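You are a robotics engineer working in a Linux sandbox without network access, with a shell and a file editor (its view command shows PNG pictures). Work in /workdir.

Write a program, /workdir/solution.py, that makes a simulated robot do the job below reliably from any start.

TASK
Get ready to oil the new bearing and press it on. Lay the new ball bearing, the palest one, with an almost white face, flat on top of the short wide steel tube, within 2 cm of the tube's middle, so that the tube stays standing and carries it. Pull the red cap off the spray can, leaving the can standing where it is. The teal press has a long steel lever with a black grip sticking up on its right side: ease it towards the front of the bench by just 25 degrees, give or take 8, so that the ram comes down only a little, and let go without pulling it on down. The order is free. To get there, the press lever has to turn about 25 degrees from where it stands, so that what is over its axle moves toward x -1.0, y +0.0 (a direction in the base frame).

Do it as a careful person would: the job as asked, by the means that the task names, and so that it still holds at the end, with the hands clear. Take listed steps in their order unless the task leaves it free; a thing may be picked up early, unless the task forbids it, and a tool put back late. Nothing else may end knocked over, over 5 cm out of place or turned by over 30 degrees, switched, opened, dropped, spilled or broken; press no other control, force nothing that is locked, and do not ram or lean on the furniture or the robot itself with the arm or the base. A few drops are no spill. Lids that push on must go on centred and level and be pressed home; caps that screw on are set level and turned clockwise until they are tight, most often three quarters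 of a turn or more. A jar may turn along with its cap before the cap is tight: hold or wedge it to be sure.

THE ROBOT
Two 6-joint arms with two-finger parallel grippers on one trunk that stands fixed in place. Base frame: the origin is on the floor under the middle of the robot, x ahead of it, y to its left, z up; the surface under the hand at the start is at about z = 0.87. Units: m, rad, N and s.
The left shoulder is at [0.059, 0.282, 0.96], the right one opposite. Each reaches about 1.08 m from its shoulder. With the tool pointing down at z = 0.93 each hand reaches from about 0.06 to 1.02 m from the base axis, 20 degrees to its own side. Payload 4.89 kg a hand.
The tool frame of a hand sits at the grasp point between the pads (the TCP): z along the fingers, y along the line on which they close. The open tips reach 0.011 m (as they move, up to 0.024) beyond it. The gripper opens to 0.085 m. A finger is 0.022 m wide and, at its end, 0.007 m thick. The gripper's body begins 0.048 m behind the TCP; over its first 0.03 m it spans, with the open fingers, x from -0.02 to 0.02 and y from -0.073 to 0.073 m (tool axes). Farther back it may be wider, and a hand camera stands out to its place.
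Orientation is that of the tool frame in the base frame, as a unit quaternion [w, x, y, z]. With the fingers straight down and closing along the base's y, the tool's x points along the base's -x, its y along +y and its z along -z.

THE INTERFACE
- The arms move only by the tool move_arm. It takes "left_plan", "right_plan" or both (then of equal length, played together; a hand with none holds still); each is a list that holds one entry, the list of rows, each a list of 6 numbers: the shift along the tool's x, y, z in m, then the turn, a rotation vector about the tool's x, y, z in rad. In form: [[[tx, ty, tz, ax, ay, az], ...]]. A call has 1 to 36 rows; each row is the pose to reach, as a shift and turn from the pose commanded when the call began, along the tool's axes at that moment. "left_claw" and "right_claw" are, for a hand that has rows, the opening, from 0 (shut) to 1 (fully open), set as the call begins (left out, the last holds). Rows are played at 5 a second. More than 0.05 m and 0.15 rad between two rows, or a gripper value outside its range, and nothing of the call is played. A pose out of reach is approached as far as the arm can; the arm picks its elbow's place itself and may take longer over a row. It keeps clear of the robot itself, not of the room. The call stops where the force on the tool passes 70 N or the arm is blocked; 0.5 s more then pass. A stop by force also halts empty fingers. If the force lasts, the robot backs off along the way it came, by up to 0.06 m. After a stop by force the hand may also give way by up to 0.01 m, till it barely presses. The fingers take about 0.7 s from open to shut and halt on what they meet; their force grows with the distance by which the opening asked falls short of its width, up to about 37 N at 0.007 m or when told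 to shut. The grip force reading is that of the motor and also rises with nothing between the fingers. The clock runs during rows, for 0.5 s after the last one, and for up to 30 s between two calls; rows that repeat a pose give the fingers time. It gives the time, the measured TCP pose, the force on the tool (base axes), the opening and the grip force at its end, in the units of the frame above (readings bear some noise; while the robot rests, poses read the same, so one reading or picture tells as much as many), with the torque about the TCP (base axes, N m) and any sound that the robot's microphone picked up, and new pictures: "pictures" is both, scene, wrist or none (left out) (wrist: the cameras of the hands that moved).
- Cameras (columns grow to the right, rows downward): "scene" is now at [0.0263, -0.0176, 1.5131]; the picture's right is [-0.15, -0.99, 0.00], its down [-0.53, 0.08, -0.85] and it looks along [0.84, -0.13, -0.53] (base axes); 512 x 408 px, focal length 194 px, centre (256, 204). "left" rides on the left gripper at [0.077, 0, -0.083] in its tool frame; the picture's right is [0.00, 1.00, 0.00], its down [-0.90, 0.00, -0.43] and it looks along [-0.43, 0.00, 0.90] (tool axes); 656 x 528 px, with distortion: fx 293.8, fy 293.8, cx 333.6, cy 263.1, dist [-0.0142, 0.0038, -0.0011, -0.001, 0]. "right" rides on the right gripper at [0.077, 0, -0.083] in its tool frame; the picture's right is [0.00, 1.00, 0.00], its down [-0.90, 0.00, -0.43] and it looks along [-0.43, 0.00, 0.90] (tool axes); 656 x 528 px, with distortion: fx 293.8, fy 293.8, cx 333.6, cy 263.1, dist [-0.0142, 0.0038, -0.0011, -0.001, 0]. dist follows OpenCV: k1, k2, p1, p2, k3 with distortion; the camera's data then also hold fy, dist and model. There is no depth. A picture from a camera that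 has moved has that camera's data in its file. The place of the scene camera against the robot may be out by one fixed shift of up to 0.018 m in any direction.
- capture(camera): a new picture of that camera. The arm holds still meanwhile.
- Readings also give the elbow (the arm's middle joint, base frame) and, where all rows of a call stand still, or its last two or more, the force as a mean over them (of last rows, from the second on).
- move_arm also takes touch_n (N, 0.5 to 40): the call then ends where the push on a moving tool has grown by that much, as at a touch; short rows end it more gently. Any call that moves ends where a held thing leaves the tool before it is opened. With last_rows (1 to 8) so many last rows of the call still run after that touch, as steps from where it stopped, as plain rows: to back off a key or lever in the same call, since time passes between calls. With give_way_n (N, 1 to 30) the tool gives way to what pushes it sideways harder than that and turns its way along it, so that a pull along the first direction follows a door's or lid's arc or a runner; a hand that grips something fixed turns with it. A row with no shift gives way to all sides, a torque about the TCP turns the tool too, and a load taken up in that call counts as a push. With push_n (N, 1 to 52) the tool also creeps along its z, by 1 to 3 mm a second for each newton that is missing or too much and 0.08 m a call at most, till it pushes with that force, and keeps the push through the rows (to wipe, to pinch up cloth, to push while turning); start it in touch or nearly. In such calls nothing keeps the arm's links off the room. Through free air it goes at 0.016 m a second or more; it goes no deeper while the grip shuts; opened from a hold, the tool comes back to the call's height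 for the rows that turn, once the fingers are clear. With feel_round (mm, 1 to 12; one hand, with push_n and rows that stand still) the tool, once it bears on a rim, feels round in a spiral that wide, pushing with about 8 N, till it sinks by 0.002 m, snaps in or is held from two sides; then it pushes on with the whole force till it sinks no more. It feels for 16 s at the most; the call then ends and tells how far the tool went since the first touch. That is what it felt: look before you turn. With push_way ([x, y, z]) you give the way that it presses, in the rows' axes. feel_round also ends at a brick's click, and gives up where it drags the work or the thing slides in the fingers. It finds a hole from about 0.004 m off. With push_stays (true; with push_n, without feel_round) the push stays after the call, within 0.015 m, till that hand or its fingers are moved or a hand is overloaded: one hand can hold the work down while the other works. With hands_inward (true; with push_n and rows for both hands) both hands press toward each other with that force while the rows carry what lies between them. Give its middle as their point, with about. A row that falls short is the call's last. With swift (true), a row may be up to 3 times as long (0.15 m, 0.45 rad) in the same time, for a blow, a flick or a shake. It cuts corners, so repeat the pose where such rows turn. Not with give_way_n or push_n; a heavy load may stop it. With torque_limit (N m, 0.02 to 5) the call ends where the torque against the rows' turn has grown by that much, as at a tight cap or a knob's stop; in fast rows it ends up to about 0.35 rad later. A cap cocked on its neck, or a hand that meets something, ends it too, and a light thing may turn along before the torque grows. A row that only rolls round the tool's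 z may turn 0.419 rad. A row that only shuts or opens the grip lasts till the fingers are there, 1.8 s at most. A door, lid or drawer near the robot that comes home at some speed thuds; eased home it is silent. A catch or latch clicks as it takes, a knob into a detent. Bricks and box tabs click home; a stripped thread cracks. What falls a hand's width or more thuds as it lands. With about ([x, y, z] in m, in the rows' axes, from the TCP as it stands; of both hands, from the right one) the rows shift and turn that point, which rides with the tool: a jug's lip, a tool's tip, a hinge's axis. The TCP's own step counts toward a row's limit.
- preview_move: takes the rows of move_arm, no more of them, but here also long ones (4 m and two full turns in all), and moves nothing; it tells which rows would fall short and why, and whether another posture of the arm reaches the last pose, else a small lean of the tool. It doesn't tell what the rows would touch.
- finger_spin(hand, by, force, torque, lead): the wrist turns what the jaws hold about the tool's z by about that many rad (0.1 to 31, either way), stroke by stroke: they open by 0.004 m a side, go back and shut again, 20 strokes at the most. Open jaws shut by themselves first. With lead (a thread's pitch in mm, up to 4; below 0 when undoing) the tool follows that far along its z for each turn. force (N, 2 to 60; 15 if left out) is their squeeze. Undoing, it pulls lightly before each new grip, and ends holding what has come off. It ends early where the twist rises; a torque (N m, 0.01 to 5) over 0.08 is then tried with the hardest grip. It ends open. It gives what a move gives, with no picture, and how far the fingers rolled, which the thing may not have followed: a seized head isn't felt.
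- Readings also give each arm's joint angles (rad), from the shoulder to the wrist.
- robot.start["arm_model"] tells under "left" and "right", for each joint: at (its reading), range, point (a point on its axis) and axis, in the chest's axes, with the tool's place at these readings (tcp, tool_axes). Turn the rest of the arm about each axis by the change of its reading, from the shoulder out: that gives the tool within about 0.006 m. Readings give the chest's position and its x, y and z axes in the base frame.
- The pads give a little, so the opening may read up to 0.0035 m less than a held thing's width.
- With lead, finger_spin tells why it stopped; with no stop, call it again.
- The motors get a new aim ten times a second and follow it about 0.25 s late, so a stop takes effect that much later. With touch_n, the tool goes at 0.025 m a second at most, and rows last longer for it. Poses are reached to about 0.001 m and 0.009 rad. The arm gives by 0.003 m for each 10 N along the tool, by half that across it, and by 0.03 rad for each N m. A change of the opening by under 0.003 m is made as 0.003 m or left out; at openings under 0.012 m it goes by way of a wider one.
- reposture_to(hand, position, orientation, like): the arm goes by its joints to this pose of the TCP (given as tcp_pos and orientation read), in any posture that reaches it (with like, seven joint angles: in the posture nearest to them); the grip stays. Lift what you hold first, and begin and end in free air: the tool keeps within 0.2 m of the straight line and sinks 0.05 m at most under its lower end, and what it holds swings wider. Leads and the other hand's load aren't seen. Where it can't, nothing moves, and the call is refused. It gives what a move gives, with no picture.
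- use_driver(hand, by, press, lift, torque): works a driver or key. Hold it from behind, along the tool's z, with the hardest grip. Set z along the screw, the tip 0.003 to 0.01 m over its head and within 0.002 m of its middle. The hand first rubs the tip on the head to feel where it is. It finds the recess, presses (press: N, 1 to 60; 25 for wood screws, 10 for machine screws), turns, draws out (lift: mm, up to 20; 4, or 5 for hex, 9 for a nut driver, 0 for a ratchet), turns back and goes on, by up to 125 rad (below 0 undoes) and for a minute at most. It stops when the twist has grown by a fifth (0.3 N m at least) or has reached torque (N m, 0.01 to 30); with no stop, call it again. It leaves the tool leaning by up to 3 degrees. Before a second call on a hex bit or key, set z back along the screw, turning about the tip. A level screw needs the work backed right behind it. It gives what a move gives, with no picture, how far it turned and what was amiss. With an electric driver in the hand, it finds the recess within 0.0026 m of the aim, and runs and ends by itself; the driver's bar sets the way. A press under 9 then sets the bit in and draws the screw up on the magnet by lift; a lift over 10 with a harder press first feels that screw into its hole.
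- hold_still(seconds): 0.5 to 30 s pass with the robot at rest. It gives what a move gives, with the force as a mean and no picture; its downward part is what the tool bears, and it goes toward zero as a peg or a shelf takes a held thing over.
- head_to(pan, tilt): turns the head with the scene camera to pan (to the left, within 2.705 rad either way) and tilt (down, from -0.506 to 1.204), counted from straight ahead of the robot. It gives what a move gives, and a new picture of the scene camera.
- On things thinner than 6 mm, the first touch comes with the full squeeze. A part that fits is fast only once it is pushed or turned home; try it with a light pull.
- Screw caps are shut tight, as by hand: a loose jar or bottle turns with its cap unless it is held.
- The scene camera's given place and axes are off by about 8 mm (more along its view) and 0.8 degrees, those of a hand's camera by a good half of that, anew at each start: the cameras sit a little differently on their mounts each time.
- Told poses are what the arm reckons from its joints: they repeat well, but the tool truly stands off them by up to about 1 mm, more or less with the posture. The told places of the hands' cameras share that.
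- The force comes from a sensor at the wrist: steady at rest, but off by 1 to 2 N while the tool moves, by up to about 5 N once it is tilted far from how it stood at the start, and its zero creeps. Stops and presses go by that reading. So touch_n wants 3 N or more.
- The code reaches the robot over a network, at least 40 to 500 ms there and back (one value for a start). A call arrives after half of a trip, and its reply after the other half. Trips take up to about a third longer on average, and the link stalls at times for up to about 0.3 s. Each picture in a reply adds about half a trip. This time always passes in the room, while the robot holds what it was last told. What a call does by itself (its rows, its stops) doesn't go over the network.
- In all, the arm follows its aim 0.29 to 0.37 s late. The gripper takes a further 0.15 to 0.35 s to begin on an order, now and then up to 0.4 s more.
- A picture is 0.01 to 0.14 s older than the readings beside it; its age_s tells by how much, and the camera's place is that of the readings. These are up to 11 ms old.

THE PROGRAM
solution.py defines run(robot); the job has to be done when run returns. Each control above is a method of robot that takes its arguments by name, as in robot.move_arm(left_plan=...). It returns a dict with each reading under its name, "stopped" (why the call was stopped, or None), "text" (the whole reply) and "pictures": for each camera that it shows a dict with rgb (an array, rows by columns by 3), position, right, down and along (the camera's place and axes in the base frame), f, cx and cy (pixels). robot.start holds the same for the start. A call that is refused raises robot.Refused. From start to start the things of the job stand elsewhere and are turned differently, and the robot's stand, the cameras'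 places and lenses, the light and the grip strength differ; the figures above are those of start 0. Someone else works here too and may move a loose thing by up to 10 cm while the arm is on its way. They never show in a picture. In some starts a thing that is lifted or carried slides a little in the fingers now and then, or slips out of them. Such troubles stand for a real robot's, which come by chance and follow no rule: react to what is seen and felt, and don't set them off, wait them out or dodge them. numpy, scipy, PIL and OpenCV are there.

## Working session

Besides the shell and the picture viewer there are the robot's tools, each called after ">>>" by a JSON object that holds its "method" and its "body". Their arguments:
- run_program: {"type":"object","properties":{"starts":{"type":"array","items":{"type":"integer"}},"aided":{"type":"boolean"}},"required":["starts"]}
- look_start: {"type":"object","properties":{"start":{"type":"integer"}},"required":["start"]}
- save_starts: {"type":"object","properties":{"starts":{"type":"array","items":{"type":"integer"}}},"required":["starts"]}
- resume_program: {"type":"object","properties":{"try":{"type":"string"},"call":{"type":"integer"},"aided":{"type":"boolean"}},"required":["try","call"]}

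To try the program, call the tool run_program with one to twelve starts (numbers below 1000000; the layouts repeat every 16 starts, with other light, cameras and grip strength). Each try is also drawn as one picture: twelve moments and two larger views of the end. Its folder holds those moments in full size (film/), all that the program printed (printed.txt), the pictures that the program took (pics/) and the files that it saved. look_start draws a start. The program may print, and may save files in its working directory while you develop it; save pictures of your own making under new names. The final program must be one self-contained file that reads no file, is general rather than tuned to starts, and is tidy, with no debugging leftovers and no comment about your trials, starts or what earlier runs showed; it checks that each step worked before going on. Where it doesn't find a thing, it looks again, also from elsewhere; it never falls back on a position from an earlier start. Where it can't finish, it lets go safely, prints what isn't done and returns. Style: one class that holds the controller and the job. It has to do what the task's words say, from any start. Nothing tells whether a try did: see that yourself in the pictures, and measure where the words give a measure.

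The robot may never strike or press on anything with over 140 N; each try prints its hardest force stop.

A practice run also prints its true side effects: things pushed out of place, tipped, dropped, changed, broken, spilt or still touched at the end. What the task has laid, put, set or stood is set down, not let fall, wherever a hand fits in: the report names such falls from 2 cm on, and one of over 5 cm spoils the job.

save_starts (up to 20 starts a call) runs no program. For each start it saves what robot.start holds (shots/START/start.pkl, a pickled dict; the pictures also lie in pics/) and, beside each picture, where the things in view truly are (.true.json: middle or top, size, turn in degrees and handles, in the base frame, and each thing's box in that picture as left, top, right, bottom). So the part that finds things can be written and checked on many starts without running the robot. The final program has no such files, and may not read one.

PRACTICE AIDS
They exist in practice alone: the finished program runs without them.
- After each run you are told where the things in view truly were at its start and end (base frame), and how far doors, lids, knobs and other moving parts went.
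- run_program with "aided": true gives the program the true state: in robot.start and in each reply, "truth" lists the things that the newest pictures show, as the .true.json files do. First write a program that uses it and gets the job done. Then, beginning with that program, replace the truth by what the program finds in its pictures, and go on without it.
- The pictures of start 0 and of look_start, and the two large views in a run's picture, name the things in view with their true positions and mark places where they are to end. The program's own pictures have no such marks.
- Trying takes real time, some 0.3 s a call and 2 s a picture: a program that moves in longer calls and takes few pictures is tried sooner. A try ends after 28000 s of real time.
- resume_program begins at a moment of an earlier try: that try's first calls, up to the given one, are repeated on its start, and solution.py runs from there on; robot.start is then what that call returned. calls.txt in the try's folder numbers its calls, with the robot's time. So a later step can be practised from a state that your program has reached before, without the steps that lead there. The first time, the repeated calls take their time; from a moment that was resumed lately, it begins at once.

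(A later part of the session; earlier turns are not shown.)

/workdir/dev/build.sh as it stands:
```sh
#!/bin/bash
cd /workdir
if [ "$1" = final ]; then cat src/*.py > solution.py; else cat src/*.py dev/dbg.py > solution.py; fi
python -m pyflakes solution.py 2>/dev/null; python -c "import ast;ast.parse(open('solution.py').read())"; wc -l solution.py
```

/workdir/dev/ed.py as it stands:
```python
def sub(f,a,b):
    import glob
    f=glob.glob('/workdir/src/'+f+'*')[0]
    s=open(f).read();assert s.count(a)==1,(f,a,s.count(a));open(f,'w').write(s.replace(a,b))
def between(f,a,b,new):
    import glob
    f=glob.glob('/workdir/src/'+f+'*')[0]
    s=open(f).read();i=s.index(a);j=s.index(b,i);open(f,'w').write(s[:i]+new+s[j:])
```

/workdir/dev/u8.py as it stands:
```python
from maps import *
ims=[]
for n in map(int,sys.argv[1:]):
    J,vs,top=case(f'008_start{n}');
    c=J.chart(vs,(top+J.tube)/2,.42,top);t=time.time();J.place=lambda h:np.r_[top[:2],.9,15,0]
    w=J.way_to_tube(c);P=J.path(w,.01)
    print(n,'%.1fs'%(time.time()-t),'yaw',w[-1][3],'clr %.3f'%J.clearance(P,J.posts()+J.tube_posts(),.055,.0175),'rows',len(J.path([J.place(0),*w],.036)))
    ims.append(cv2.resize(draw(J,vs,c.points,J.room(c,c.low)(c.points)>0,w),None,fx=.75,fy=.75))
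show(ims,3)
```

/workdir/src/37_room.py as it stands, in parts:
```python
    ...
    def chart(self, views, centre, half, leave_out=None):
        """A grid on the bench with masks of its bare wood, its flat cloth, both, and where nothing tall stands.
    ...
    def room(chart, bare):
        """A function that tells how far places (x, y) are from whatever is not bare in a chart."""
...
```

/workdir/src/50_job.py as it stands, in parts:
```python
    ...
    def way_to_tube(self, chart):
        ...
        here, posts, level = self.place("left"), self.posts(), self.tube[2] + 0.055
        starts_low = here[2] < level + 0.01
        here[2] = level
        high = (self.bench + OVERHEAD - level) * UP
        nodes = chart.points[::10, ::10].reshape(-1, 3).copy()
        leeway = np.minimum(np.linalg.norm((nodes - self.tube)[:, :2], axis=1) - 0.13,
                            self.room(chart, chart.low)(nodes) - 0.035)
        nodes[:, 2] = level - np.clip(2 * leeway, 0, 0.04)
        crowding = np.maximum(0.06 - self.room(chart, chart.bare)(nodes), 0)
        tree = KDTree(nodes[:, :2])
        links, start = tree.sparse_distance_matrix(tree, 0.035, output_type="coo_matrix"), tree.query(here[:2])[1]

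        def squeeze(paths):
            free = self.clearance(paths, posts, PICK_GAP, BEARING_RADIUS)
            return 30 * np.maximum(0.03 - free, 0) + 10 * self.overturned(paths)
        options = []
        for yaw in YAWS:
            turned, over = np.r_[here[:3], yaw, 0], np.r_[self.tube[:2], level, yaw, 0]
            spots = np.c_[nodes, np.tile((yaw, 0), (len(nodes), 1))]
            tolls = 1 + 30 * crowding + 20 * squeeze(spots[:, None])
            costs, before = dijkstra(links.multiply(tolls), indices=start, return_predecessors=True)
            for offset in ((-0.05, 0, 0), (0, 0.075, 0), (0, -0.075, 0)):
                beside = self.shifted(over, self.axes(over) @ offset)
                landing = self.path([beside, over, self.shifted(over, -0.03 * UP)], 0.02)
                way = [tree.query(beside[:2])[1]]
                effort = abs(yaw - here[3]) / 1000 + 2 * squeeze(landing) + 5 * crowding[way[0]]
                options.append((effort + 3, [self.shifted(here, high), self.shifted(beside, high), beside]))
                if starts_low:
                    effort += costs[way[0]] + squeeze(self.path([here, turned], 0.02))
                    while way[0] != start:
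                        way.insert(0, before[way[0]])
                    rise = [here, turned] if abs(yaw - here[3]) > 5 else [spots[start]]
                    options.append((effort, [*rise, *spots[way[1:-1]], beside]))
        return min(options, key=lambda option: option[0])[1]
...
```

View /workdir/dev/a.png

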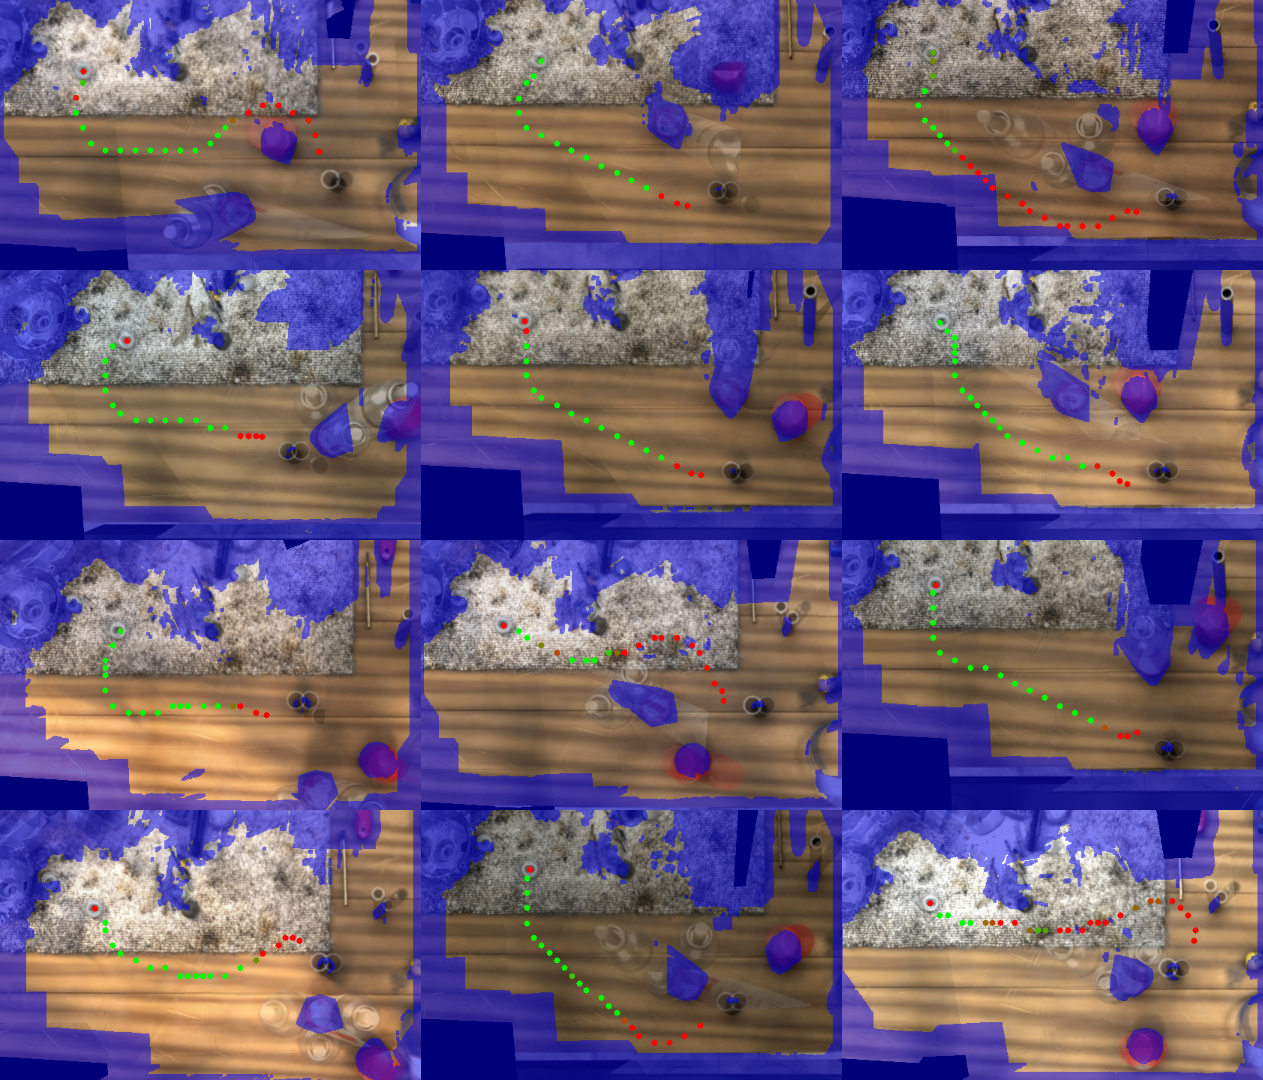

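```bash
cd /workdir/dev && python - <<'E'
from ed import *
sub('50','''        crowding = np.maximum(0.06 - self.room(chart, chart.bare)(nodes), 0)
''','''        front_edge = chart.points[chart.wood.mean(1) > 0.15][:, 0, 0].min(initial=here[0])
        hazard = (np.maximum(0.06 - self.room(chart, chart.bare)(nodes), 0)
                  + 4 * np.maximum(front_edge + 0.1 - nodes[:, 0], 0))
''')
sub('50','1 + 30 * crowding','1 + 30 * hazard')
sub('50','5 * crowding[way[0]]','5 * hazard[way[0]]')
E
./build.sh; sed -i "s/'rows',/'edge %.2f'%c.points[c.wood.mean(1)>.15][:,0,0].min(),'minx %.2f'%P[:,0].min(),'rows',/" u8.py
python u8.py 47 49 51 52 55 58
```

```text
981 solution.py
47 0.4s yaw -60.0 clr 0.029 edge 0.27 minx 0.48 rows 40
49 0.4s yaw 45.0 clr 0.035 edge 0.20 minx 0.34 rows 42
51 0.2s yaw -15.0 clr 0.037 edge 0.20 minx 0.30 rows 26
52 0.3s yaw -30.0 clr 0.033 edge 0.20 minx 0.32 rows 33
55 0.3s yaw -45.0 clr 0.037 edge 0.20 minx 0.30 rows 33
58 0.3s yaw 90.0 clr 0.031 edge 0.20 minx 0.39 rows 41
```

View /workdir/dev/a.png

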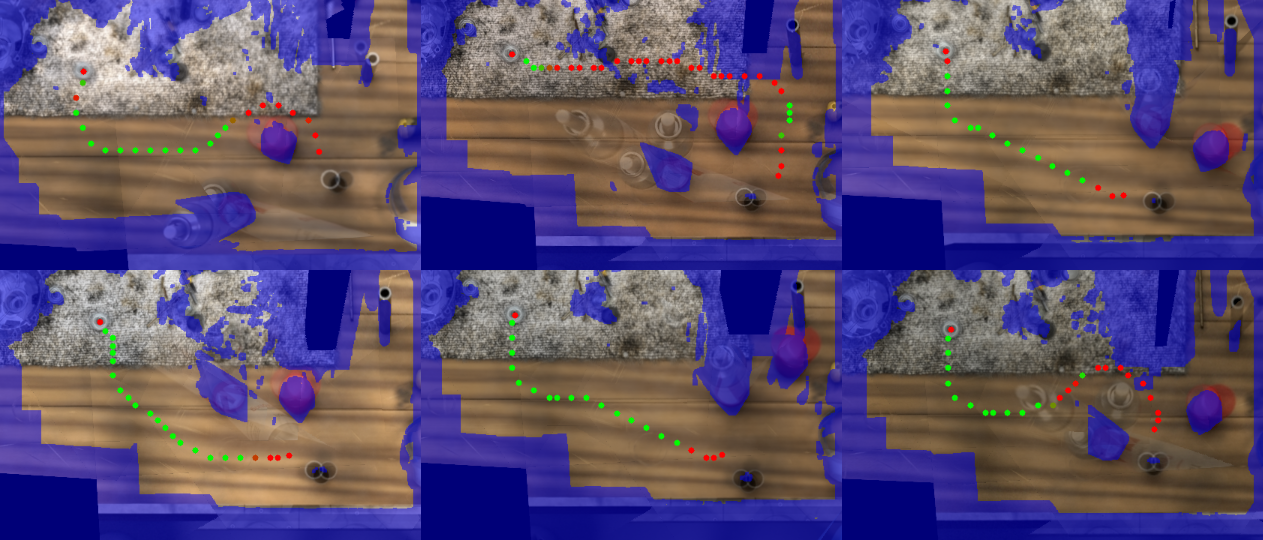

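```bash
cd /workdir && ls && ls src dev && wc -l src/*.py && cat dev/build.sh && cat dev/dbg.py
```

```text
dev
pics
runs
shots
solution.py
src
start0
dev:
a.png
b.png
base.py
build.sh
c.png
cal.pkl
cal0.py
dbg.py
e1.py
e2.py
e3.py
ed.py
hand.pkl
k2.py
kin.py
maps.py
margins.py
mont.py
nozzle.pkl
off.py
sc0.png
sc1.png
summ.py
t1.py
t2.py
t3.py
t4.py
t5.py
t6.py
t7.py
u1.py
u2.py
u3.py
u4.py
u5.py
u6.py
u7.py
u8.py
u9.py
v1.py
v2.py
v3.py
vis0.py
x1.py

src:
00_head.py
10_arms.py
20_cams.py
30_rings.py
35_press.py
37_room.py
50_job.py
   72 src/00_head.py
  137 src/10_arms.py
  157 src/20_cams.py
   97 src/30_rings.py
   67 src/35_press.py
   72 src/37_room.py
  333 src/50_job.py
  935 total
#!/bin/bash
cd /workdir
if [ "$1" = final ]; then cat src/*.py > solution.py; else cat src/*.py dev/dbg.py > solution.py; fi
python -m pyflakes solution.py 2>/dev/null; python -c "import ast;ast.parse(open('solution.py').read())"; wc -l solution.py


import pickle as _pk, builtins as _bi, traceback as _tb
_LOG = open('log.txt', 'w', buffering=1)
_V = []
def _f(a):
    with np.printoptions(precision=4, suppress=True, linewidth=200):
        if isinstance(a, SimpleNamespace):
            return a.name if hasattr(a, 'name') else f'view{getattr(a, "n", "")}' if hasattr(a, 'rgb') else _f(list(vars(a).values()))
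        if isinstance(a, (list, tuple)): return '[' + ' '.join(map(_f, a)) + ']'
        if isinstance(a, np.ndarray): return str(a) if a.size < 12 else f'arr{a.shape}'
        if isinstance(a, (float, np.floating)): return f'{a:.4f}'
        return str(a)
def _wrap(name):
    old = getattr(BenchJob, name)
    def new(self, *a, **k):
        try: r = old(self, *a, **k)
        except Exception as e:
            _bi.print(f'{self.reading["time"]:.1f}', name, _f(a), 'RAISED', repr(e), file=_LOG); raise
        _bi.print(f'{self.reading["time"]:.1f}', name, _f(a), '->', _f(r), file=_LOG); return r
    setattr(BenchJob, name, new)
for _n in 'calibrate rings confirm paleness teal_column grip_in way_for_cap way_to_tube bearing_in_hand cap_is_off lever_is_eased bearing_is_laid find_new_bearing hold_can'.split():
    _wrap(_n)
_view = BenchJob.view
def _newview(self, hand, picture):
    v = _view(self, hand, picture); v.n = len(_V)
    _V.append(dict(picture, cam=hand, tool=v.tool, gap=v.gap, t=self.reading['time'], n=v.n))
    _bi.print(f'   view{v.n} {hand}', file=_LOG)
    return v
BenchJob.view = _newview
class _Spy:
    def __init__(s, r): s.r = r; s.start = r.start; s.Refused = r.Refused
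    def __getattr__(s, n): return getattr(s.r, n)
    def move_arm(s, **k):
        r = s.r.move_arm(**k)
        for h in HANDS:
            if h + '_plan' in k:
                _bi.print(f'{r["time"]:.1f} {h[0]} n{len(k[h + "_plan"][0])}', {a: b for a, b in k.items() if 'plan' not in a} or '', r[h + '_tcp_pos'], 'F', r['left_ft_force'], r['right_ft_force'], 'gap', r[h + '_finger_gap'], r[h + '_grip_force'],
                          r['stopped'] or '', [l for l in r['text'].split('\n') if 'heard' in l] or '', file=_LOG)
        if r['stopped']: _bi.print('   TEXT', r['text'][:260].replace('\n', ' | '), file=_LOG)
        return r
def run(robot):
    job = BenchJob(_Spy(robot))
    try: job.run()
    except Exception: _tb.print_exc(file=_LOG); print(_tb.format_exc()[-300:])
    _pk.dump(dict(views=_V, mount=job.mount, bench=job.bench), open('log.pkl', 'wb'))
```

```bash
cd /workdir && cat src/00_head.py src/10_arms.py src/20_cams.py
```

```text
"""Pulls the cap off the spray can, eases the press lever and lays the new bearing on the wide tube.

A pose of a hand is written as a spot: x, y, z of the TCP, then yaw and tilt in degrees. At tilt 0 the
fingers point straight down; tilt tips them toward the direction yaw, with the camera behind and below them.
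"""
from functools import partial
from types import SimpleNamespace

import cv2
import numpy as np
from scipy.optimize import least_squares
from scipy.sparse.csgraph import dijkstra
from scipy.spatial import KDTree
from scipy.spatial.transform import Rotation

HANDS = ("left", "right")
UP = np.array([0.0, 0.0, 1.0])
ATTEMPTS = 5

# The hand, in its tool frame (m).
FULL_GAP = 0.085
CAMERA = np.array([0.077, 0.0, -0.083])
SIGHT = np.array([-0.33, 0.0, 0.944])  # a line of sight that passes well clear of the fingers
HAND_BALLS = (  # x, y, z and radius of balls that cover the hand behind its fingers
    (0, 0.054, -0.048, 0.025), (0, -0.054, -0.048, 0.025), (0, 0.054, -0.078, 0.025), (0, -0.054, -0.078, 0.025),
    (0, 0.018, -0.072, 0.028), (0, -0.018, -0.072, 0.028), (0.082, 0, -0.1, 0.025), (0.05, 0, -0.1, 0.02),
    (-0.04, 0, -0.1, 0.023), (0, 0, -0.125, 0.042), (0, 0, -0.17, 0.042), (0, 0, -0.22, 0.042), (0, 0, -0.27, 0.042))
LEFT_SHOULDER = (0.059, 0.282)
YAWS, WRIST_TURN = range(-165, 166, 15), 155  # the yaws to choose from, and how far a wrist may turn from its arm
PICK_GAP, PICK_REACH = 0.055, 0.021  # opening for the bearing, and how far the tips then reach past the TCP
HOLD_DEPTH = 0.0135  # how far past the TCP the top of the held bearing lies

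# Where the hands wait and begin to look, and the slants (yaw, tilt) from which they look at a place.
PARKED = {"left": (0.42, 0.5, 1.22, 0, 0), "right": (0.42, -0.52, 1.22, 0, 0)}
AREA = {"left": (0.62, 0.36), "right": (0.52, -0.04)}
FRONT = (0.48, 0.0)  # the middle of the open front part of the bench
SLANTS = ((55, 8), (0, -22), (-55, 8))
OVERHEAD = 0.25  # height of the TCP over the bench at which the hand clears all loose things

# Sizes of the parts (m).
CLOTH = 0.007
BEARING_RADIUS, BEARING_HEIGHT = 0.0175, 0.011
TUBE_RADIUS, TUBE_HEIGHT = 0.017, 0.04
CAN_RADIUS, CAN_HEIGHT, CAP_HEIGHT, NOZZLE_HEIGHT = 0.033, 0.176, 0.046, 0.163
GRIP_RADIUS, GRIP_LENGTH, GRIP_HEIGHT, LEVER_LENGTH = 0.013, 0.11, 0.63, 0.255
LEVER_TURN = np.radians(25)

# Round things seen from above: their shade at some radii (mm) in one layer of the picture, the
# height of a side wall that looks like the top (m), and the least score that counts as a find.
BEARING = SimpleNamespace(name="bearing", layer="blue", radii=(6.5, 8.5, 10, 11, 14, 15, 16.3, 17.5, 19),
                          shades=(0.3, 1, 0.75, 0.9, 0.9, 0.63, 0.88, 0.58, 0.45), wall=0, least=0.63)
TUBE = SimpleNamespace(name="tube", layer="blue", radii=(12.7, 14.5, 16.2, 17.8, 21),
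                       shades=(0, 1, 1, 0.6, 0.6), wall=0, least=0.7)
CAP = SimpleNamespace(name="cap", layer="red", radii=(30, 35, 43), shades=(1, 0, 0), wall=CAP_HEIGHT, least=0.7)


class BenchJob:
    """The controller of both arms and their cameras, and the three steps of the job."""

    def __init__(self, robot):
        self.robot = robot
        self.reading = robot.start
        self.carrying = dict.fromkeys(HANDS, False)
        self.mount = {hand: np.zeros(6) for hand in HANDS}  # shift and turn of each camera from its told place
        self.views = {hand: [self.view(hand, robot.start["pictures"][hand])] for hand in HANDS}
        self.bench = 0.87
        self.can = self.tube = self.loose_cap = None  # the middles of their tops, as last seen
        self.cap_pulled = False
        self.axle = self.lever_goal = self.grip = None
        self.bearing_lead = np.array(AREA["left"])  # where the new bearing is to be looked for
        self.old_bearings = []

    # ------------------------------------------------------------------ arms

    def pose(self, hand):
        w, x, y, z = self.reading[hand + "_orientation"]
        return np.array(self.reading[hand + "_tcp_pos"]), Rotation.from_quat([x, y, z, w]).as_matrix()

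    def place(self, hand):
        """The spot at which a hand is."""
        position, axes = self.pose(hand)
        yaw = np.arctan2(-axes[0, 1], axes[1, 1])
        tilt = np.arctan2(axes[:2, 2] @ (np.cos(yaw), np.sin(yaw)), -axes[2, 2])
        return np.r_[position, np.degrees([yaw, tilt])]

    def gap(self, hand):
        return self.reading[hand + "_finger_gap"]

    def force(self, hand):
        return np.array(self.reading[hand + "_ft_force"])

    @staticmethod
    def axes(spots):
        """The tool's axes, as columns, at one or many spots."""
        yaw, tilt = np.moveaxis(np.radians(np.asarray(spots)[..., -2:]), -1, 0)
        side = np.stack([-np.sin(yaw), np.cos(yaw), 0 * yaw], -1)
        along = np.stack([np.cos(yaw) * np.sin(tilt), np.sin(yaw) * np.sin(tilt), -np.cos(tilt)], -1)
        return np.stack([np.cross(side, along), side, along], -1)

    @staticmethod
    def shifted(spot, shift):
        return spot + np.r_[shift, 0, 0]

    def aimed(self, target, yaw, tilt, distance):
        """The spot from which a hand's camera sees a target at that distance."""
        return np.r_[target - self.axes((yaw, tilt)) @ (CAMERA + distance * SIGHT), yaw, tilt]

    @staticmethod
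    def path(corners, step):
        """Spots along straight lines from the first corner through the others, one for each row."""
        spots = []
        for start, end in zip(corners, corners[1:]):
            change = np.subtract(end, start)
            rows = int(max(np.linalg.norm(change[:3]) / step, np.hypot(*change[3:]) / 7)) + 1
            spots.extend(start + change * row / rows for row in range(1, rows + 1))
        return np.array(spots)

    def move(self, ways, step=0.04, settle=2, slack=0.015, **options):
        """Takes hands through lists of spots. True if a touch that was asked for ended the move."""
        paths = {hand: self.path([self.place(hand), *spots], step) for hand, spots in ways.items()}
        count = max(map(len, paths.values())) + settle
        for first in range(0, count, 36):
            plans = {}
            for hand, path in paths.items():
                position, axes = self.pose(hand)
                spots = path[np.minimum(np.arange(first, min(first + 36, count)), len(path) - 1)]
                turns = Rotation.from_matrix(axes.T @ self.axes(spots)).as_rotvec()
                plans[hand + "_plan"] = [np.c_[(spots[:, :3] - position) @ axes, turns].tolist()]
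            self.reading = self.robot.move_arm(**plans, **options)
            stopped = self.reading["stopped"] or ""
            for hand in paths:
                if self.carrying[hand] and ("left the tool" in stopped or self.gap(hand) < 0.004):
                    self.carrying[hand] = False
                    raise RuntimeError(f"what the {hand} hand carried has slipped out")
            if stopped and "touch_n" in options:
                return True
            if stopped:
                raise RuntimeError(f"the arm was stopped: {stopped}")
        for hand, path in paths.items():
            miss = self.place(hand) - path[-1]
            if np.linalg.norm(miss[:3]) + 0.15 * np.radians(np.hypot(*miss[3:])) > slack:
                raise RuntimeError(f"the {hand} hand does not get to {path[-1].round(2).tolist()}")
        return False

    def go(self, hand, *spots, **options):
        return self.move({hand: spots}, **options)

    def feel(self, hand, spot, newtons):
        """Goes slowly toward a spot; True if the hand touched something on the way."""
        return self.go(hand, spot, step=0.003, settle=0, touch_n=newtons)

    def fingers(self, hand, gap):
        """Opens or shuts a hand where it is."""
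        self.reading = self.robot.move_arm(**{hand + "_plan": [[[0.0] * 6]], hand + "_claw": min(gap / FULL_GAP, 1.0)})

    def grasp(self, hand, width, name):
        self.fingers(hand, 0)
        if abs(self.gap(hand) - width) > 0.005:
            raise RuntimeError(f"the fingers missed the {name}: their gap is {self.gap(hand):.3f} m")

    def release(self, hand):
        self.carrying[hand] = False
        self.fingers(hand, self.gap(hand) + 0.019)

    def set_down(self, hand):
        """Lowers what a hand carries until it rests on something, and lets go."""
        spot = self.place(hand)
        spot[2] = self.bench + 0.012
        self.feel(hand, spot, 3)
        self.release(hand)

    def withdraw(self, hand):
        """Lets go safely, backs out along the fingers, rises and parks the hand."""
        if self.carrying[hand]:
            self.set_down(hand)
        elif self.reading[hand + "_grip_force"] > 5 and self.gap(hand) > 0.004:
            self.release(hand)
        spot = self.place(hand)
        way = []
        if spot[2] < self.bench + OVERHEAD or spot[4] > 80:
            back = self.shifted(spot, -0.12 * self.axes(spot)[:, 2])
            way = [back, self.shifted(back, UP * max(self.bench + OVERHEAD + 0.03 - back[2], 0))]
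        if np.abs(spot - PARKED[hand]).max() > 1 or np.linalg.norm(spot[:3] - PARKED[hand][:3]) > 0.02:
            self.go(hand, *way, PARKED[hand], settle=0)
        if self.gap(hand) < FULL_GAP - 0.003:
            self.fingers(hand, FULL_GAP)

    @staticmethod
    def overturned(spots):
        """Whether the left wrist would have to turn too far somewhere along a path."""
        heading = np.degrees(np.arctan2(spots[..., 1] - LEFT_SHOULDER[1], spots[..., 0] - LEFT_SHOULDER[0]))
        return (np.abs(spots[..., 3] - heading) > WRIST_TURN).any(-1)

    def balls(self, spots, gap, load=0.0):
        """Centres and radii of balls that cover a hand at some spots, with a load of that radius."""
        tips = [(0, side * (gap / 2 + 0.006), z, 0.013) for side in (1, -1) for z in (0.011, -0.012)]
        balls = np.array([*HAND_BALLS, *tips, (0, 0, 0.01, load)])
        return spots[..., None, :3] + balls[:, :3] @ np.swapaxes(self.axes(spots), -1, -2), balls[:, 3]

    def clearance(self, spots, posts, gap, load=0.0):
        """The least distance of a hand along a path from upright posts (x, y, top, radius)."""
        centres, radii = self.balls(spots, gap, load)
        least = np.full(spots.shape[:-2], 1.0)
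        for x, y, top, radius in posts:
            beside, above = np.hypot(centres[..., 0] - x, centres[..., 1] - y) - radius, centres[..., 2] - top
            distance = np.where(above > 0, np.hypot(np.maximum(beside, 0), above), beside) - radii
            least = np.minimum(least, distance.min((-2, -1)))
        return least

    # ------------------------------------------------------------------ cameras

    def view(self, hand, picture):
        """A picture of a hand's camera with all that is needed to measure in it."""
        r, g, b = np.float32(picture["rgb"]).transpose(2, 0, 1)
        redness = np.minimum(r - 2 * g + b, r - g) / (r + g + b + 30)
        return self.mounted(SimpleNamespace(
            hand=hand, tool=self.pose(hand), gap=self.gap(hand), rgb=np.float32(picture["rgb"]),
            layers={"blue": np.sqrt(b + 4), "red": 60 * np.clip(redness, 0.04, 0.16)},
            f=picture["f"], middle=np.array([picture["cx"], picture["cy"]]),
            dist=np.array(picture.get("dist", np.zeros(5)), float), told_at=np.array(picture["position"], float),
            told_axes=np.array([picture[axis] for axis in ("right", "down", "along")], float)))

    def look(self, hand):
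        return self.view(hand, self.robot.capture(camera=hand)["pictures"][hand])

    def look_from(self, hand, spots):
        views = []
        for spot in spots:
            self.go(hand, spot, slack=0.15)
            views.append(self.look(hand))
        return views

    def search(self, hand, centre, z):
        """Yields a growing set of views from several sides: of centre first, then of places round it."""
        self.views[hand] = []
        for shift in ((0, 0), (0.06, 0.14), (0.06, -0.14), (-0.12, 0.1), (-0.12, -0.1)):
            target = np.r_[np.clip(np.add(centre[:2], shift), (0.3, -0.2), (0.7, 0.55)), z]
            self.views[hand] += self.look_from(hand, [self.aimed(target, *slant, 0.36) for slant in SLANTS])
            yield self.views[hand], target

    def mounted(self, view):
        """Sets the camera's true place in a view and marks the pixels that its own hand leaves free."""
        error = self.mount[view.hand]
        view.at = view.told_at + error[:3] @ view.told_axes
        view.axes = Rotation.from_rotvec(error[3:]).as_matrix() @ view.told_axes
        view.free = np.ones(view.rgb.shape[:2], np.uint8)
        pad = view.gap / 2
        slices = ((0.013, pad - 0.002, pad + 0.016, 0.026), (0.022, pad - 0.006, pad + 0.04, -0.03), (0.022, 0.01, 0.08, -0.07))
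        for side in (1, -1):
            self.hide(view, [(a * x, side * y, z) for x, *ys, z in slices for y in ys for a in (1, -1)])
        self.hide(view, [(x, y, z) for x in (-0.024, 0.024) for y in (-0.05, 0.05) for z in (-0.046, -0.07)])
        return view

    def hide(self, view, corners):
        """Marks the pixels behind a solid with these corners (tool frame) as not free."""
        position, axes = view.tool
        outline = self.project(view, position + np.array(corners) @ axes.T)
        cv2.fillConvexPoly(view.free, cv2.convexHull(outline.astype(np.int32)), 0)

    @staticmethod
    def project(view, points):
        """Pixels of points; those far outside the field of view land far outside the picture."""
        local = (points - view.at) @ view.axes.T
        depth = np.maximum(local[..., 2], 1e-4)
        x, y = np.clip(local[..., 0] / depth, -5, 5), np.clip(local[..., 1] / depth, -5, 5)
        k1, k2, p1, p2, _ = view.dist
        r2 = np.minimum(x * x + y * y, 4)
        gain = 1 + k1 * r2 + k2 * r2 * r2
        bent = np.stack([x * gain + 2 * p1 * x * y + p2 * (r2 + 2 * x * x),
                         y * gain + 2 * p2 * x * y + p1 * (r2 + 2 * y * y)], -1)
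        return view.f * bent + view.middle

    @staticmethod
    def rays(view, pixels):
        plane = cv2.undistortPoints(((np.reshape(pixels, (-1, 1, 2)) - view.middle) / view.f), np.eye(3), view.dist)
        rays = np.c_[plane[:, 0], np.ones(len(plane))] @ view.axes
        return rays / np.linalg.norm(rays, axis=1, keepdims=True)

    @staticmethod
    def meet(origins, rays):
        """The point nearest to all rays, and its greatest distance from one of them."""
        across = [np.eye(3) - np.outer(ray, ray) / (ray @ ray) for ray in rays]
        point = np.linalg.lstsq(sum(across), sum(a @ o for a, o in zip(across, origins)), rcond=None)[0]
        return point, max(np.linalg.norm(a @ (point - o)) for a, o in zip(across, origins))

    @staticmethod
    def grid(centre, half, z, step):
        ticks = np.arange(-round(half / step), round(half / step) + 1) * step
        return np.stack(np.broadcast_arrays(centre[0] + ticks[:, None], centre[1] + ticks[None, :], z), -1)

    def sample(self, view, points, image=None):
        """What a view (or an image made from it) shows at a 2-D array of points, and which of them it sees."""
        pixels = self.project(view, points).astype(np.float32)
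        values = cv2.remap(np.float32(view.rgb if image is None else image), pixels, None, cv2.INTER_LINEAR)
        return values, cv2.remap(view.free, pixels, None, cv2.INTER_NEAREST) > 0

    @staticmethod
    def summit(scores, i, j):
        """The peak of a score map at cell i, j to a fraction of a cell."""
        def shift(before, here, after):
            return np.clip((after - before) / max(2 * (2 * here - before - after), 1e-9), -0.5, 0.5)
        if not (0 < i < len(scores) - 1 and 0 < j < scores.shape[1] - 1):
            return np.array([i, j], float)
        return np.array([i + shift(*scores[i - 1:i + 2, j]), j + shift(*scores[i, j - 1:j + 2])])

    def shared_spots(self, views, centre):
        """Spots of the bench that two views both show: the views' numbers and the spot as each places it."""
        step, patch, reach = 0.0012, 10, 14
        points = self.grid(centre, 0.3, self.bench + CLOTH, step)
        plans = []
        for view in views:
            colour, seen = self.sample(view, points)
            grey = cv2.GaussianBlur(colour.mean(2), (0, 0), 1)
            grain = grey - cv2.GaussianBlur(grey, (0, 0), 8)
            grain /= np.sqrt(cv2.GaussianBlur(grain * grain, (0, 0), 12)) + 3
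            inner = cv2.erode(np.uint8(seen), np.ones((25, 25), np.uint8))
            inner[:patch + reach] = inner[-patch - reach:] = inner[:, :patch + reach] = inner[:, -patch - reach:] = 0
            plans.append((grain, inner))
        spots = []
        for a, (grain, inner) in enumerate(plans):
            for b, (other, other_inner) in enumerate(plans[:a]):
                corners = cv2.goodFeaturesToTrack(grain, 300, 0.1, 10, mask=inner & other_inner, blockSize=9)
                for j, i in [] if corners is None else corners[:, 0].astype(int):
                    wide = patch + reach
                    scores = cv2.matchTemplate(other[i - wide:i + wide + 1, j - wide:j + wide + 1],
                                               grain[i - patch:i + patch + 1, j - patch:j + patch + 1],
                                               cv2.TM_CCOEFF_NORMED)
                    _, best, _, (n, m) = cv2.minMaxLoc(scores)
                    shift = self.summit(scores, m, n) - reach
                    scores[max(m - 3, 0):m + 4, max(n - 3, 0):n + 4] = 0
                    if best > max(0.7, scores.max() + 0.15) and np.abs(shift).max() < reach:
                        spots.append((a, b, points[i, j], points[i, j] + step * np.r_[shift, 0]))
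        return spots

    def calibrate(self, views, centre):
        """Finds how a hand's camera sits on its mount; gives the height of the cloth that it saw."""
        spots = self.shared_spots(views, centre)
        if len(spots) < 60:
            raise RuntimeError("too little of the bench is seen to set up the cameras")
        first, second, here, there = map(np.array, zip(*spots))
        told_at, told_axes = np.array([v.told_at for v in views]), np.array([v.told_axes for v in views])

        def in_camera(numbers, points):
            local = np.array([views[n].axes @ (point - views[n].at) for n, point in zip(numbers, points)])
            return local / np.linalg.norm(local, axis=1, keepdims=True)
        local_a, local_b = in_camera(first, here), in_camera(second, there)

        def rays(error):
            at, axes = told_at + error[:3] @ told_axes, Rotation.from_rotvec(error[3:]).as_matrix() @ told_axes
            a, b = np.einsum("ni,nij->nj", local_a, axes[first]), np.einsum("ni,nij->nj", local_b, axes[second])
            return at[first], at[second] - at[first], a, b, np.cross(a, b)

        def misses(error):
            _, base, _, _, normal = rays(error)
            gaps = (base * normal).sum(1) / np.linalg.norm(normal, axis=1)
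            return np.r_[gaps / 0.0004, error[:3] / 0.00125, error[3:] / 0.002]

        error = np.zeros(6)
        for loss in ("soft_l1", "cauchy"):
            error = least_squares(misses, error, loss=loss, x_scale=0.005).x
        self.mount[views[0].hand] = error
        for view in views:
            self.mounted(view)
        origin, base, a, b, normal = rays(error)
        return np.median(origin[:, 2] + a[:, 2] * (np.cross(base, b) * normal).sum(1) / (normal * normal).sum(1))
```

```bash
cd /workdir && cat src/30_rings.py src/35_press.py
```

```text
    # ------------------------------------------------------------------ finding round things

    def ring_scores(self, view, points, pattern, wall=0):
        """How well a round pattern fits about each point of a level grid; NaN where it is hidden."""
        step = points[1, 0, 0] - points[0, 0, 0]
        lean = view.at - points.mean((0, 1))
        shrinks = lean[2] / (lean[2] + np.linspace(0, wall, 8))
        half = pattern.radii[-1] / 1000 + np.hypot(*lean[:2]) * (1 - shrinks[-1])
        offsets = self.grid((0, 0), half, 0, step)[..., :2]
        radius = 1000 * np.min([np.linalg.norm(offsets - lean[:2] * (1 - s), axis=2) / s for s in shrinks], 0)
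        disc = np.float32(radius <= pattern.radii[-1])
        model = np.float32(np.interp(radius, pattern.radii, pattern.shades)) * disc
        shade, seen = self.sample(view, points, view.layers[pattern.layer])
        seen = np.float32(seen)

        def total(image, kernel):
            return cv2.filter2D(image, -1, kernel / disc.sum(), borderType=cv2.BORDER_CONSTANT)
        share = np.maximum(total(seen, disc), 1e-3)
        mean, model_mean = total(shade * seen, disc) / share, total(seen, model) / share
        spread = total(shade * shade * seen, disc) / share - mean ** 2
        model_spread = total(seen, model * model) / share - model_mean ** 2
        joint = total(shade * seen, model) / share - mean * model_mean
        scores = joint / np.sqrt((np.maximum(spread, 0) + 0.2) * np.maximum(model_spread, 1e-3))
        return np.where(share > 0.75, scores, np.nan)

    def ring_near(self, view, guess, pattern, reach):
        """The best fit of a round pattern within reach of a guess and at its height: score and centre."""
        step = pattern.radii[-1] / 40000
        points = self.grid(guess, reach + pattern.radii[-1] / 1000 + pattern.wall + step, guess[2], step)
        scores = np.nan_to_num(self.ring_scores(view, points, pattern, pattern.wall), nan=-1)
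        near = np.linalg.norm(points - guess, axis=2) <= reach
        cell = np.unravel_index(np.where(near, scores, -2).argmax(), scores.shape)
        return scores[cell], points[0, 0] + step * np.r_[self.summit(scores, *cell), 0]

    def circles_near(self, view, guess, radius, reach):
        """The point near a guess round which a level face's edges run best, whatever the light: score and point."""
        step = radius / 40
        points = self.grid(guess, reach + radius, guess[2], step)
        shade, seen = self.sample(view, points, view.layers["blue"])
        along_x, along_y = np.gradient(cv2.GaussianBlur(shade, (0, 0), 0.8))
        strength, way = np.hypot(along_x, along_y) * seen, 2 * np.arctan2(along_y, along_x)
        offsets = self.grid((0, 0), radius, 0, step) @ (1, 1j, 0)
        face = (np.abs(offsets) > 0.4 * radius) & (np.abs(offsets) <= radius)

        def total(image, kernel):
            return cv2.matchTemplate(np.float32(image * strength), np.float32(kernel * face), cv2.TM_CCORR)
        outward = 2 * np.angle(offsets)
        scores = (total(np.cos(way), np.cos(outward)) + total(np.sin(way), np.sin(outward))) / (total(1, 1) + 1e-6)
        i, j = np.unravel_index(scores.argmax(), scores.shape)
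        return scores[i, j], points[i + len(face) // 2, j + len(face) // 2]

    def rings(self, views, centre, half, z, pattern):
        """Round things with their tops near height z that two or more views agree on, the best first."""
        step = pattern.radii[-1] / 20000
        points = self.grid(centre, half, z, step)
        maps = [self.ring_scores(view, points, pattern) for view in views]
        slack = np.ones((7, 7), np.uint8)
        votes = np.sort([cv2.dilate(np.nan_to_num(scores), slack) for scores in maps], 0)[-3:].mean(0)
        votes = cv2.GaussianBlur(votes, (0, 0), 1.5)
        found = []
        for _ in range(6):
            i, j = np.unravel_index(votes.argmax(), votes.shape)
            cv2.circle(votes, (int(j), int(i)), 25, -1, -1)
            fits = [(*self.ring_near(view, points[i, j], pattern, 7 * step), view.at) for view in views]
            fits = sorted((fit for fit in fits if fit[0] > pattern.least - 0.15), key=lambda fit: -fit[0])[:3]
            if len(fits) < 2:
                continue
            top, miss = self.meet([at for _, _, at in fits], [spot - at for _, spot, at in fits])
            score = np.mean([fit[0] for fit in fits[:2]])
            if score > pattern.least and miss < 3 * step and abs(top[2] - z) < 0.012:
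                found.append(SimpleNamespace(top=top, score=score))
        return sorted(found, key=lambda ring: -ring.score)

    def confirm(self, view, pattern, guess, reach):
        """Where the top of a thing is now; it has to be within reach of where it was."""
        score, top = self.ring_near(view, guess, pattern, reach + 0.003)
        if score < pattern.least - 0.1 or np.linalg.norm(top - guess) > reach:
            raise RuntimeError(f"the {pattern.name} is no longer where it was")
        return top

    def redness(self, views, spot):
        """The share of the views of a spot that show it red; NaN if none shows it."""
        samples = [self.sample(view, self.grid(spot, 0.008, spot[2], 0.002), view.layers["red"]) for view in views]
        votes = [np.median(values) > 6 for values, seen in samples if seen.all()]
        return np.mean(votes) if votes else np.nan

    def paleness(self, views, top):
        """The logarithm of the brightness of a bearing's face in each view; NaN where it is hidden."""
        turn = np.linspace(0, 2 * np.pi, 72, endpoint=False)
        face = np.linspace(0.0115, 0.014, 5)[:, None, None] * np.stack([np.cos(turn), np.sin(turn), 0 * turn], -1)
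        shades = []
        for view in views:
            score, centre = self.ring_near(view, top, BEARING, 0.003)
            colour, seen = self.sample(view, centre + face)
            shades.append(np.log(colour.mean() + 1) if seen.all() and score > 0.35 else np.nan)
        return np.array(shades)

    # ------------------------------------------------------------------ finding the press and its lever

    def teal_column(self, views):
        """Where on the bench a tall teal thing stands, or None."""
        floor = self.grid((0.7, 0), 0.7, 0, 0.01)
        levels = self.bench + np.arange(0.02, 0.46, 0.02)
        teal, shown = np.zeros((2, len(levels), *floor.shape[:2]))
        for view in views:
            colour = cv2.GaussianBlur(view.rgb, (0, 0), 1)
            pale = colour[(colour.min(2) > 0.55 * colour.max(2)) & (colour.mean(2) > 60)]
            if len(pale):
                colour /= np.median(pale / pale.mean(1, keepdims=True), 0)
            r, g, b = colour.transpose(2, 0, 1)
            paint = (g - r > 0.15 * g + 2) & (np.abs(b - g) < 0.8 * (g - r))
            for level, z in enumerate(levels):
                value, seen = self.sample(view, floor + z * UP, paint)
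                teal[level] += value * seen
                shown[level] += seen
        height = cv2.GaussianBlur((np.maximum(teal - 1, 0) / np.maximum(shown - 1, 1)).sum(0), (0, 0), 1.5) * 0.02
        if height.max() < 0.06:
            return None
        return floor[np.unravel_index(height.argmax(), height.shape)]

    def dark_bars(self, view, distance):
        """The outlines of dark bars that would be as thick and long as the grip at about that distance."""
        width = 2 * GRIP_RADIUS * view.f / distance

        def shaped(image, operation, size):
            return cv2.morphologyEx(image, operation, cv2.getStructuringElement(cv2.MORPH_ELLIPSE, (int(size) | 1,) * 2))
        grey = cv2.GaussianBlur(view.rgb.mean(2), (0, 0), 0.7)
        dark = np.uint8(grey < 0.7 * shaped(grey, cv2.MORPH_CLOSE, 2.2 * width)) & view.free
        dark = shaped(shaped(dark, cv2.MORPH_CLOSE, 0.3 * width), cv2.MORPH_OPEN, 0.62 * width)
        bars = []
        for outline in cv2.findContours(dark, cv2.RETR_EXTERNAL, cv2.CHAIN_APPROX_NONE)[0]:
            thick, long = sorted(cv2.minAreaRect(outline)[1])
            if 0.6 * width < thick < 1.7 * width and 2.3 * thick < long < 5.5 * thick:
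                bars.append(np.float64(outline[:, 0]))
        return bars

    def grip_in(self, views, guess):
        """The middle of the lever's grip and how far it leans back from upright (rad), or None."""
        sightings = []
        for view in views:
            bars = [self.rays(view, bar) for bar in self.dark_bars(view, np.linalg.norm(guess - view.at))]
            sightings.append([(view.at, rays) for rays in bars])
        best = None
        for pair in ((a, b) for n, some in enumerate(sightings) for a in some for more in sightings[:n] for b in more):
            middle, miss = self.meet([at for at, _ in pair], [rays.mean(0) for _, rays in pair])
            if miss > 0.01 or np.linalg.norm(middle - guess) > 0.25:
                continue

            def off_outline(fit):
                axis = np.array([np.sin(fit[3]), 0, np.cos(fit[3])])
                gaps = []
                for at, rays in pair:
                    normal = np.cross(rays, axis)
                    size = np.linalg.norm(normal, axis=1)
                    beside = normal @ (at - fit[:3]) / size
                    along = (np.cross(fit[:3] - at, rays) * normal).sum(1) / size ** 2
                    gaps.append(np.maximum(np.abs(beside) - fit[4], np.abs(along) - fit[5]))
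                return np.concatenate(gaps)
            fit = least_squares(off_outline, [*middle, 0.1, GRIP_RADIUS, GRIP_LENGTH / 2], loss="soft_l1", f_scale=0.0005).x
            wrong = abs(fit[4] / GRIP_RADIUS - 1) + abs(2 * fit[5] / GRIP_LENGTH - 1) + np.abs(off_outline(fit)).mean() / 0.003
            if wrong < 0.7 and (best is None or wrong < best[0]):
                best = wrong, fit[:3], fit[3]
        return best and best[1:]
```

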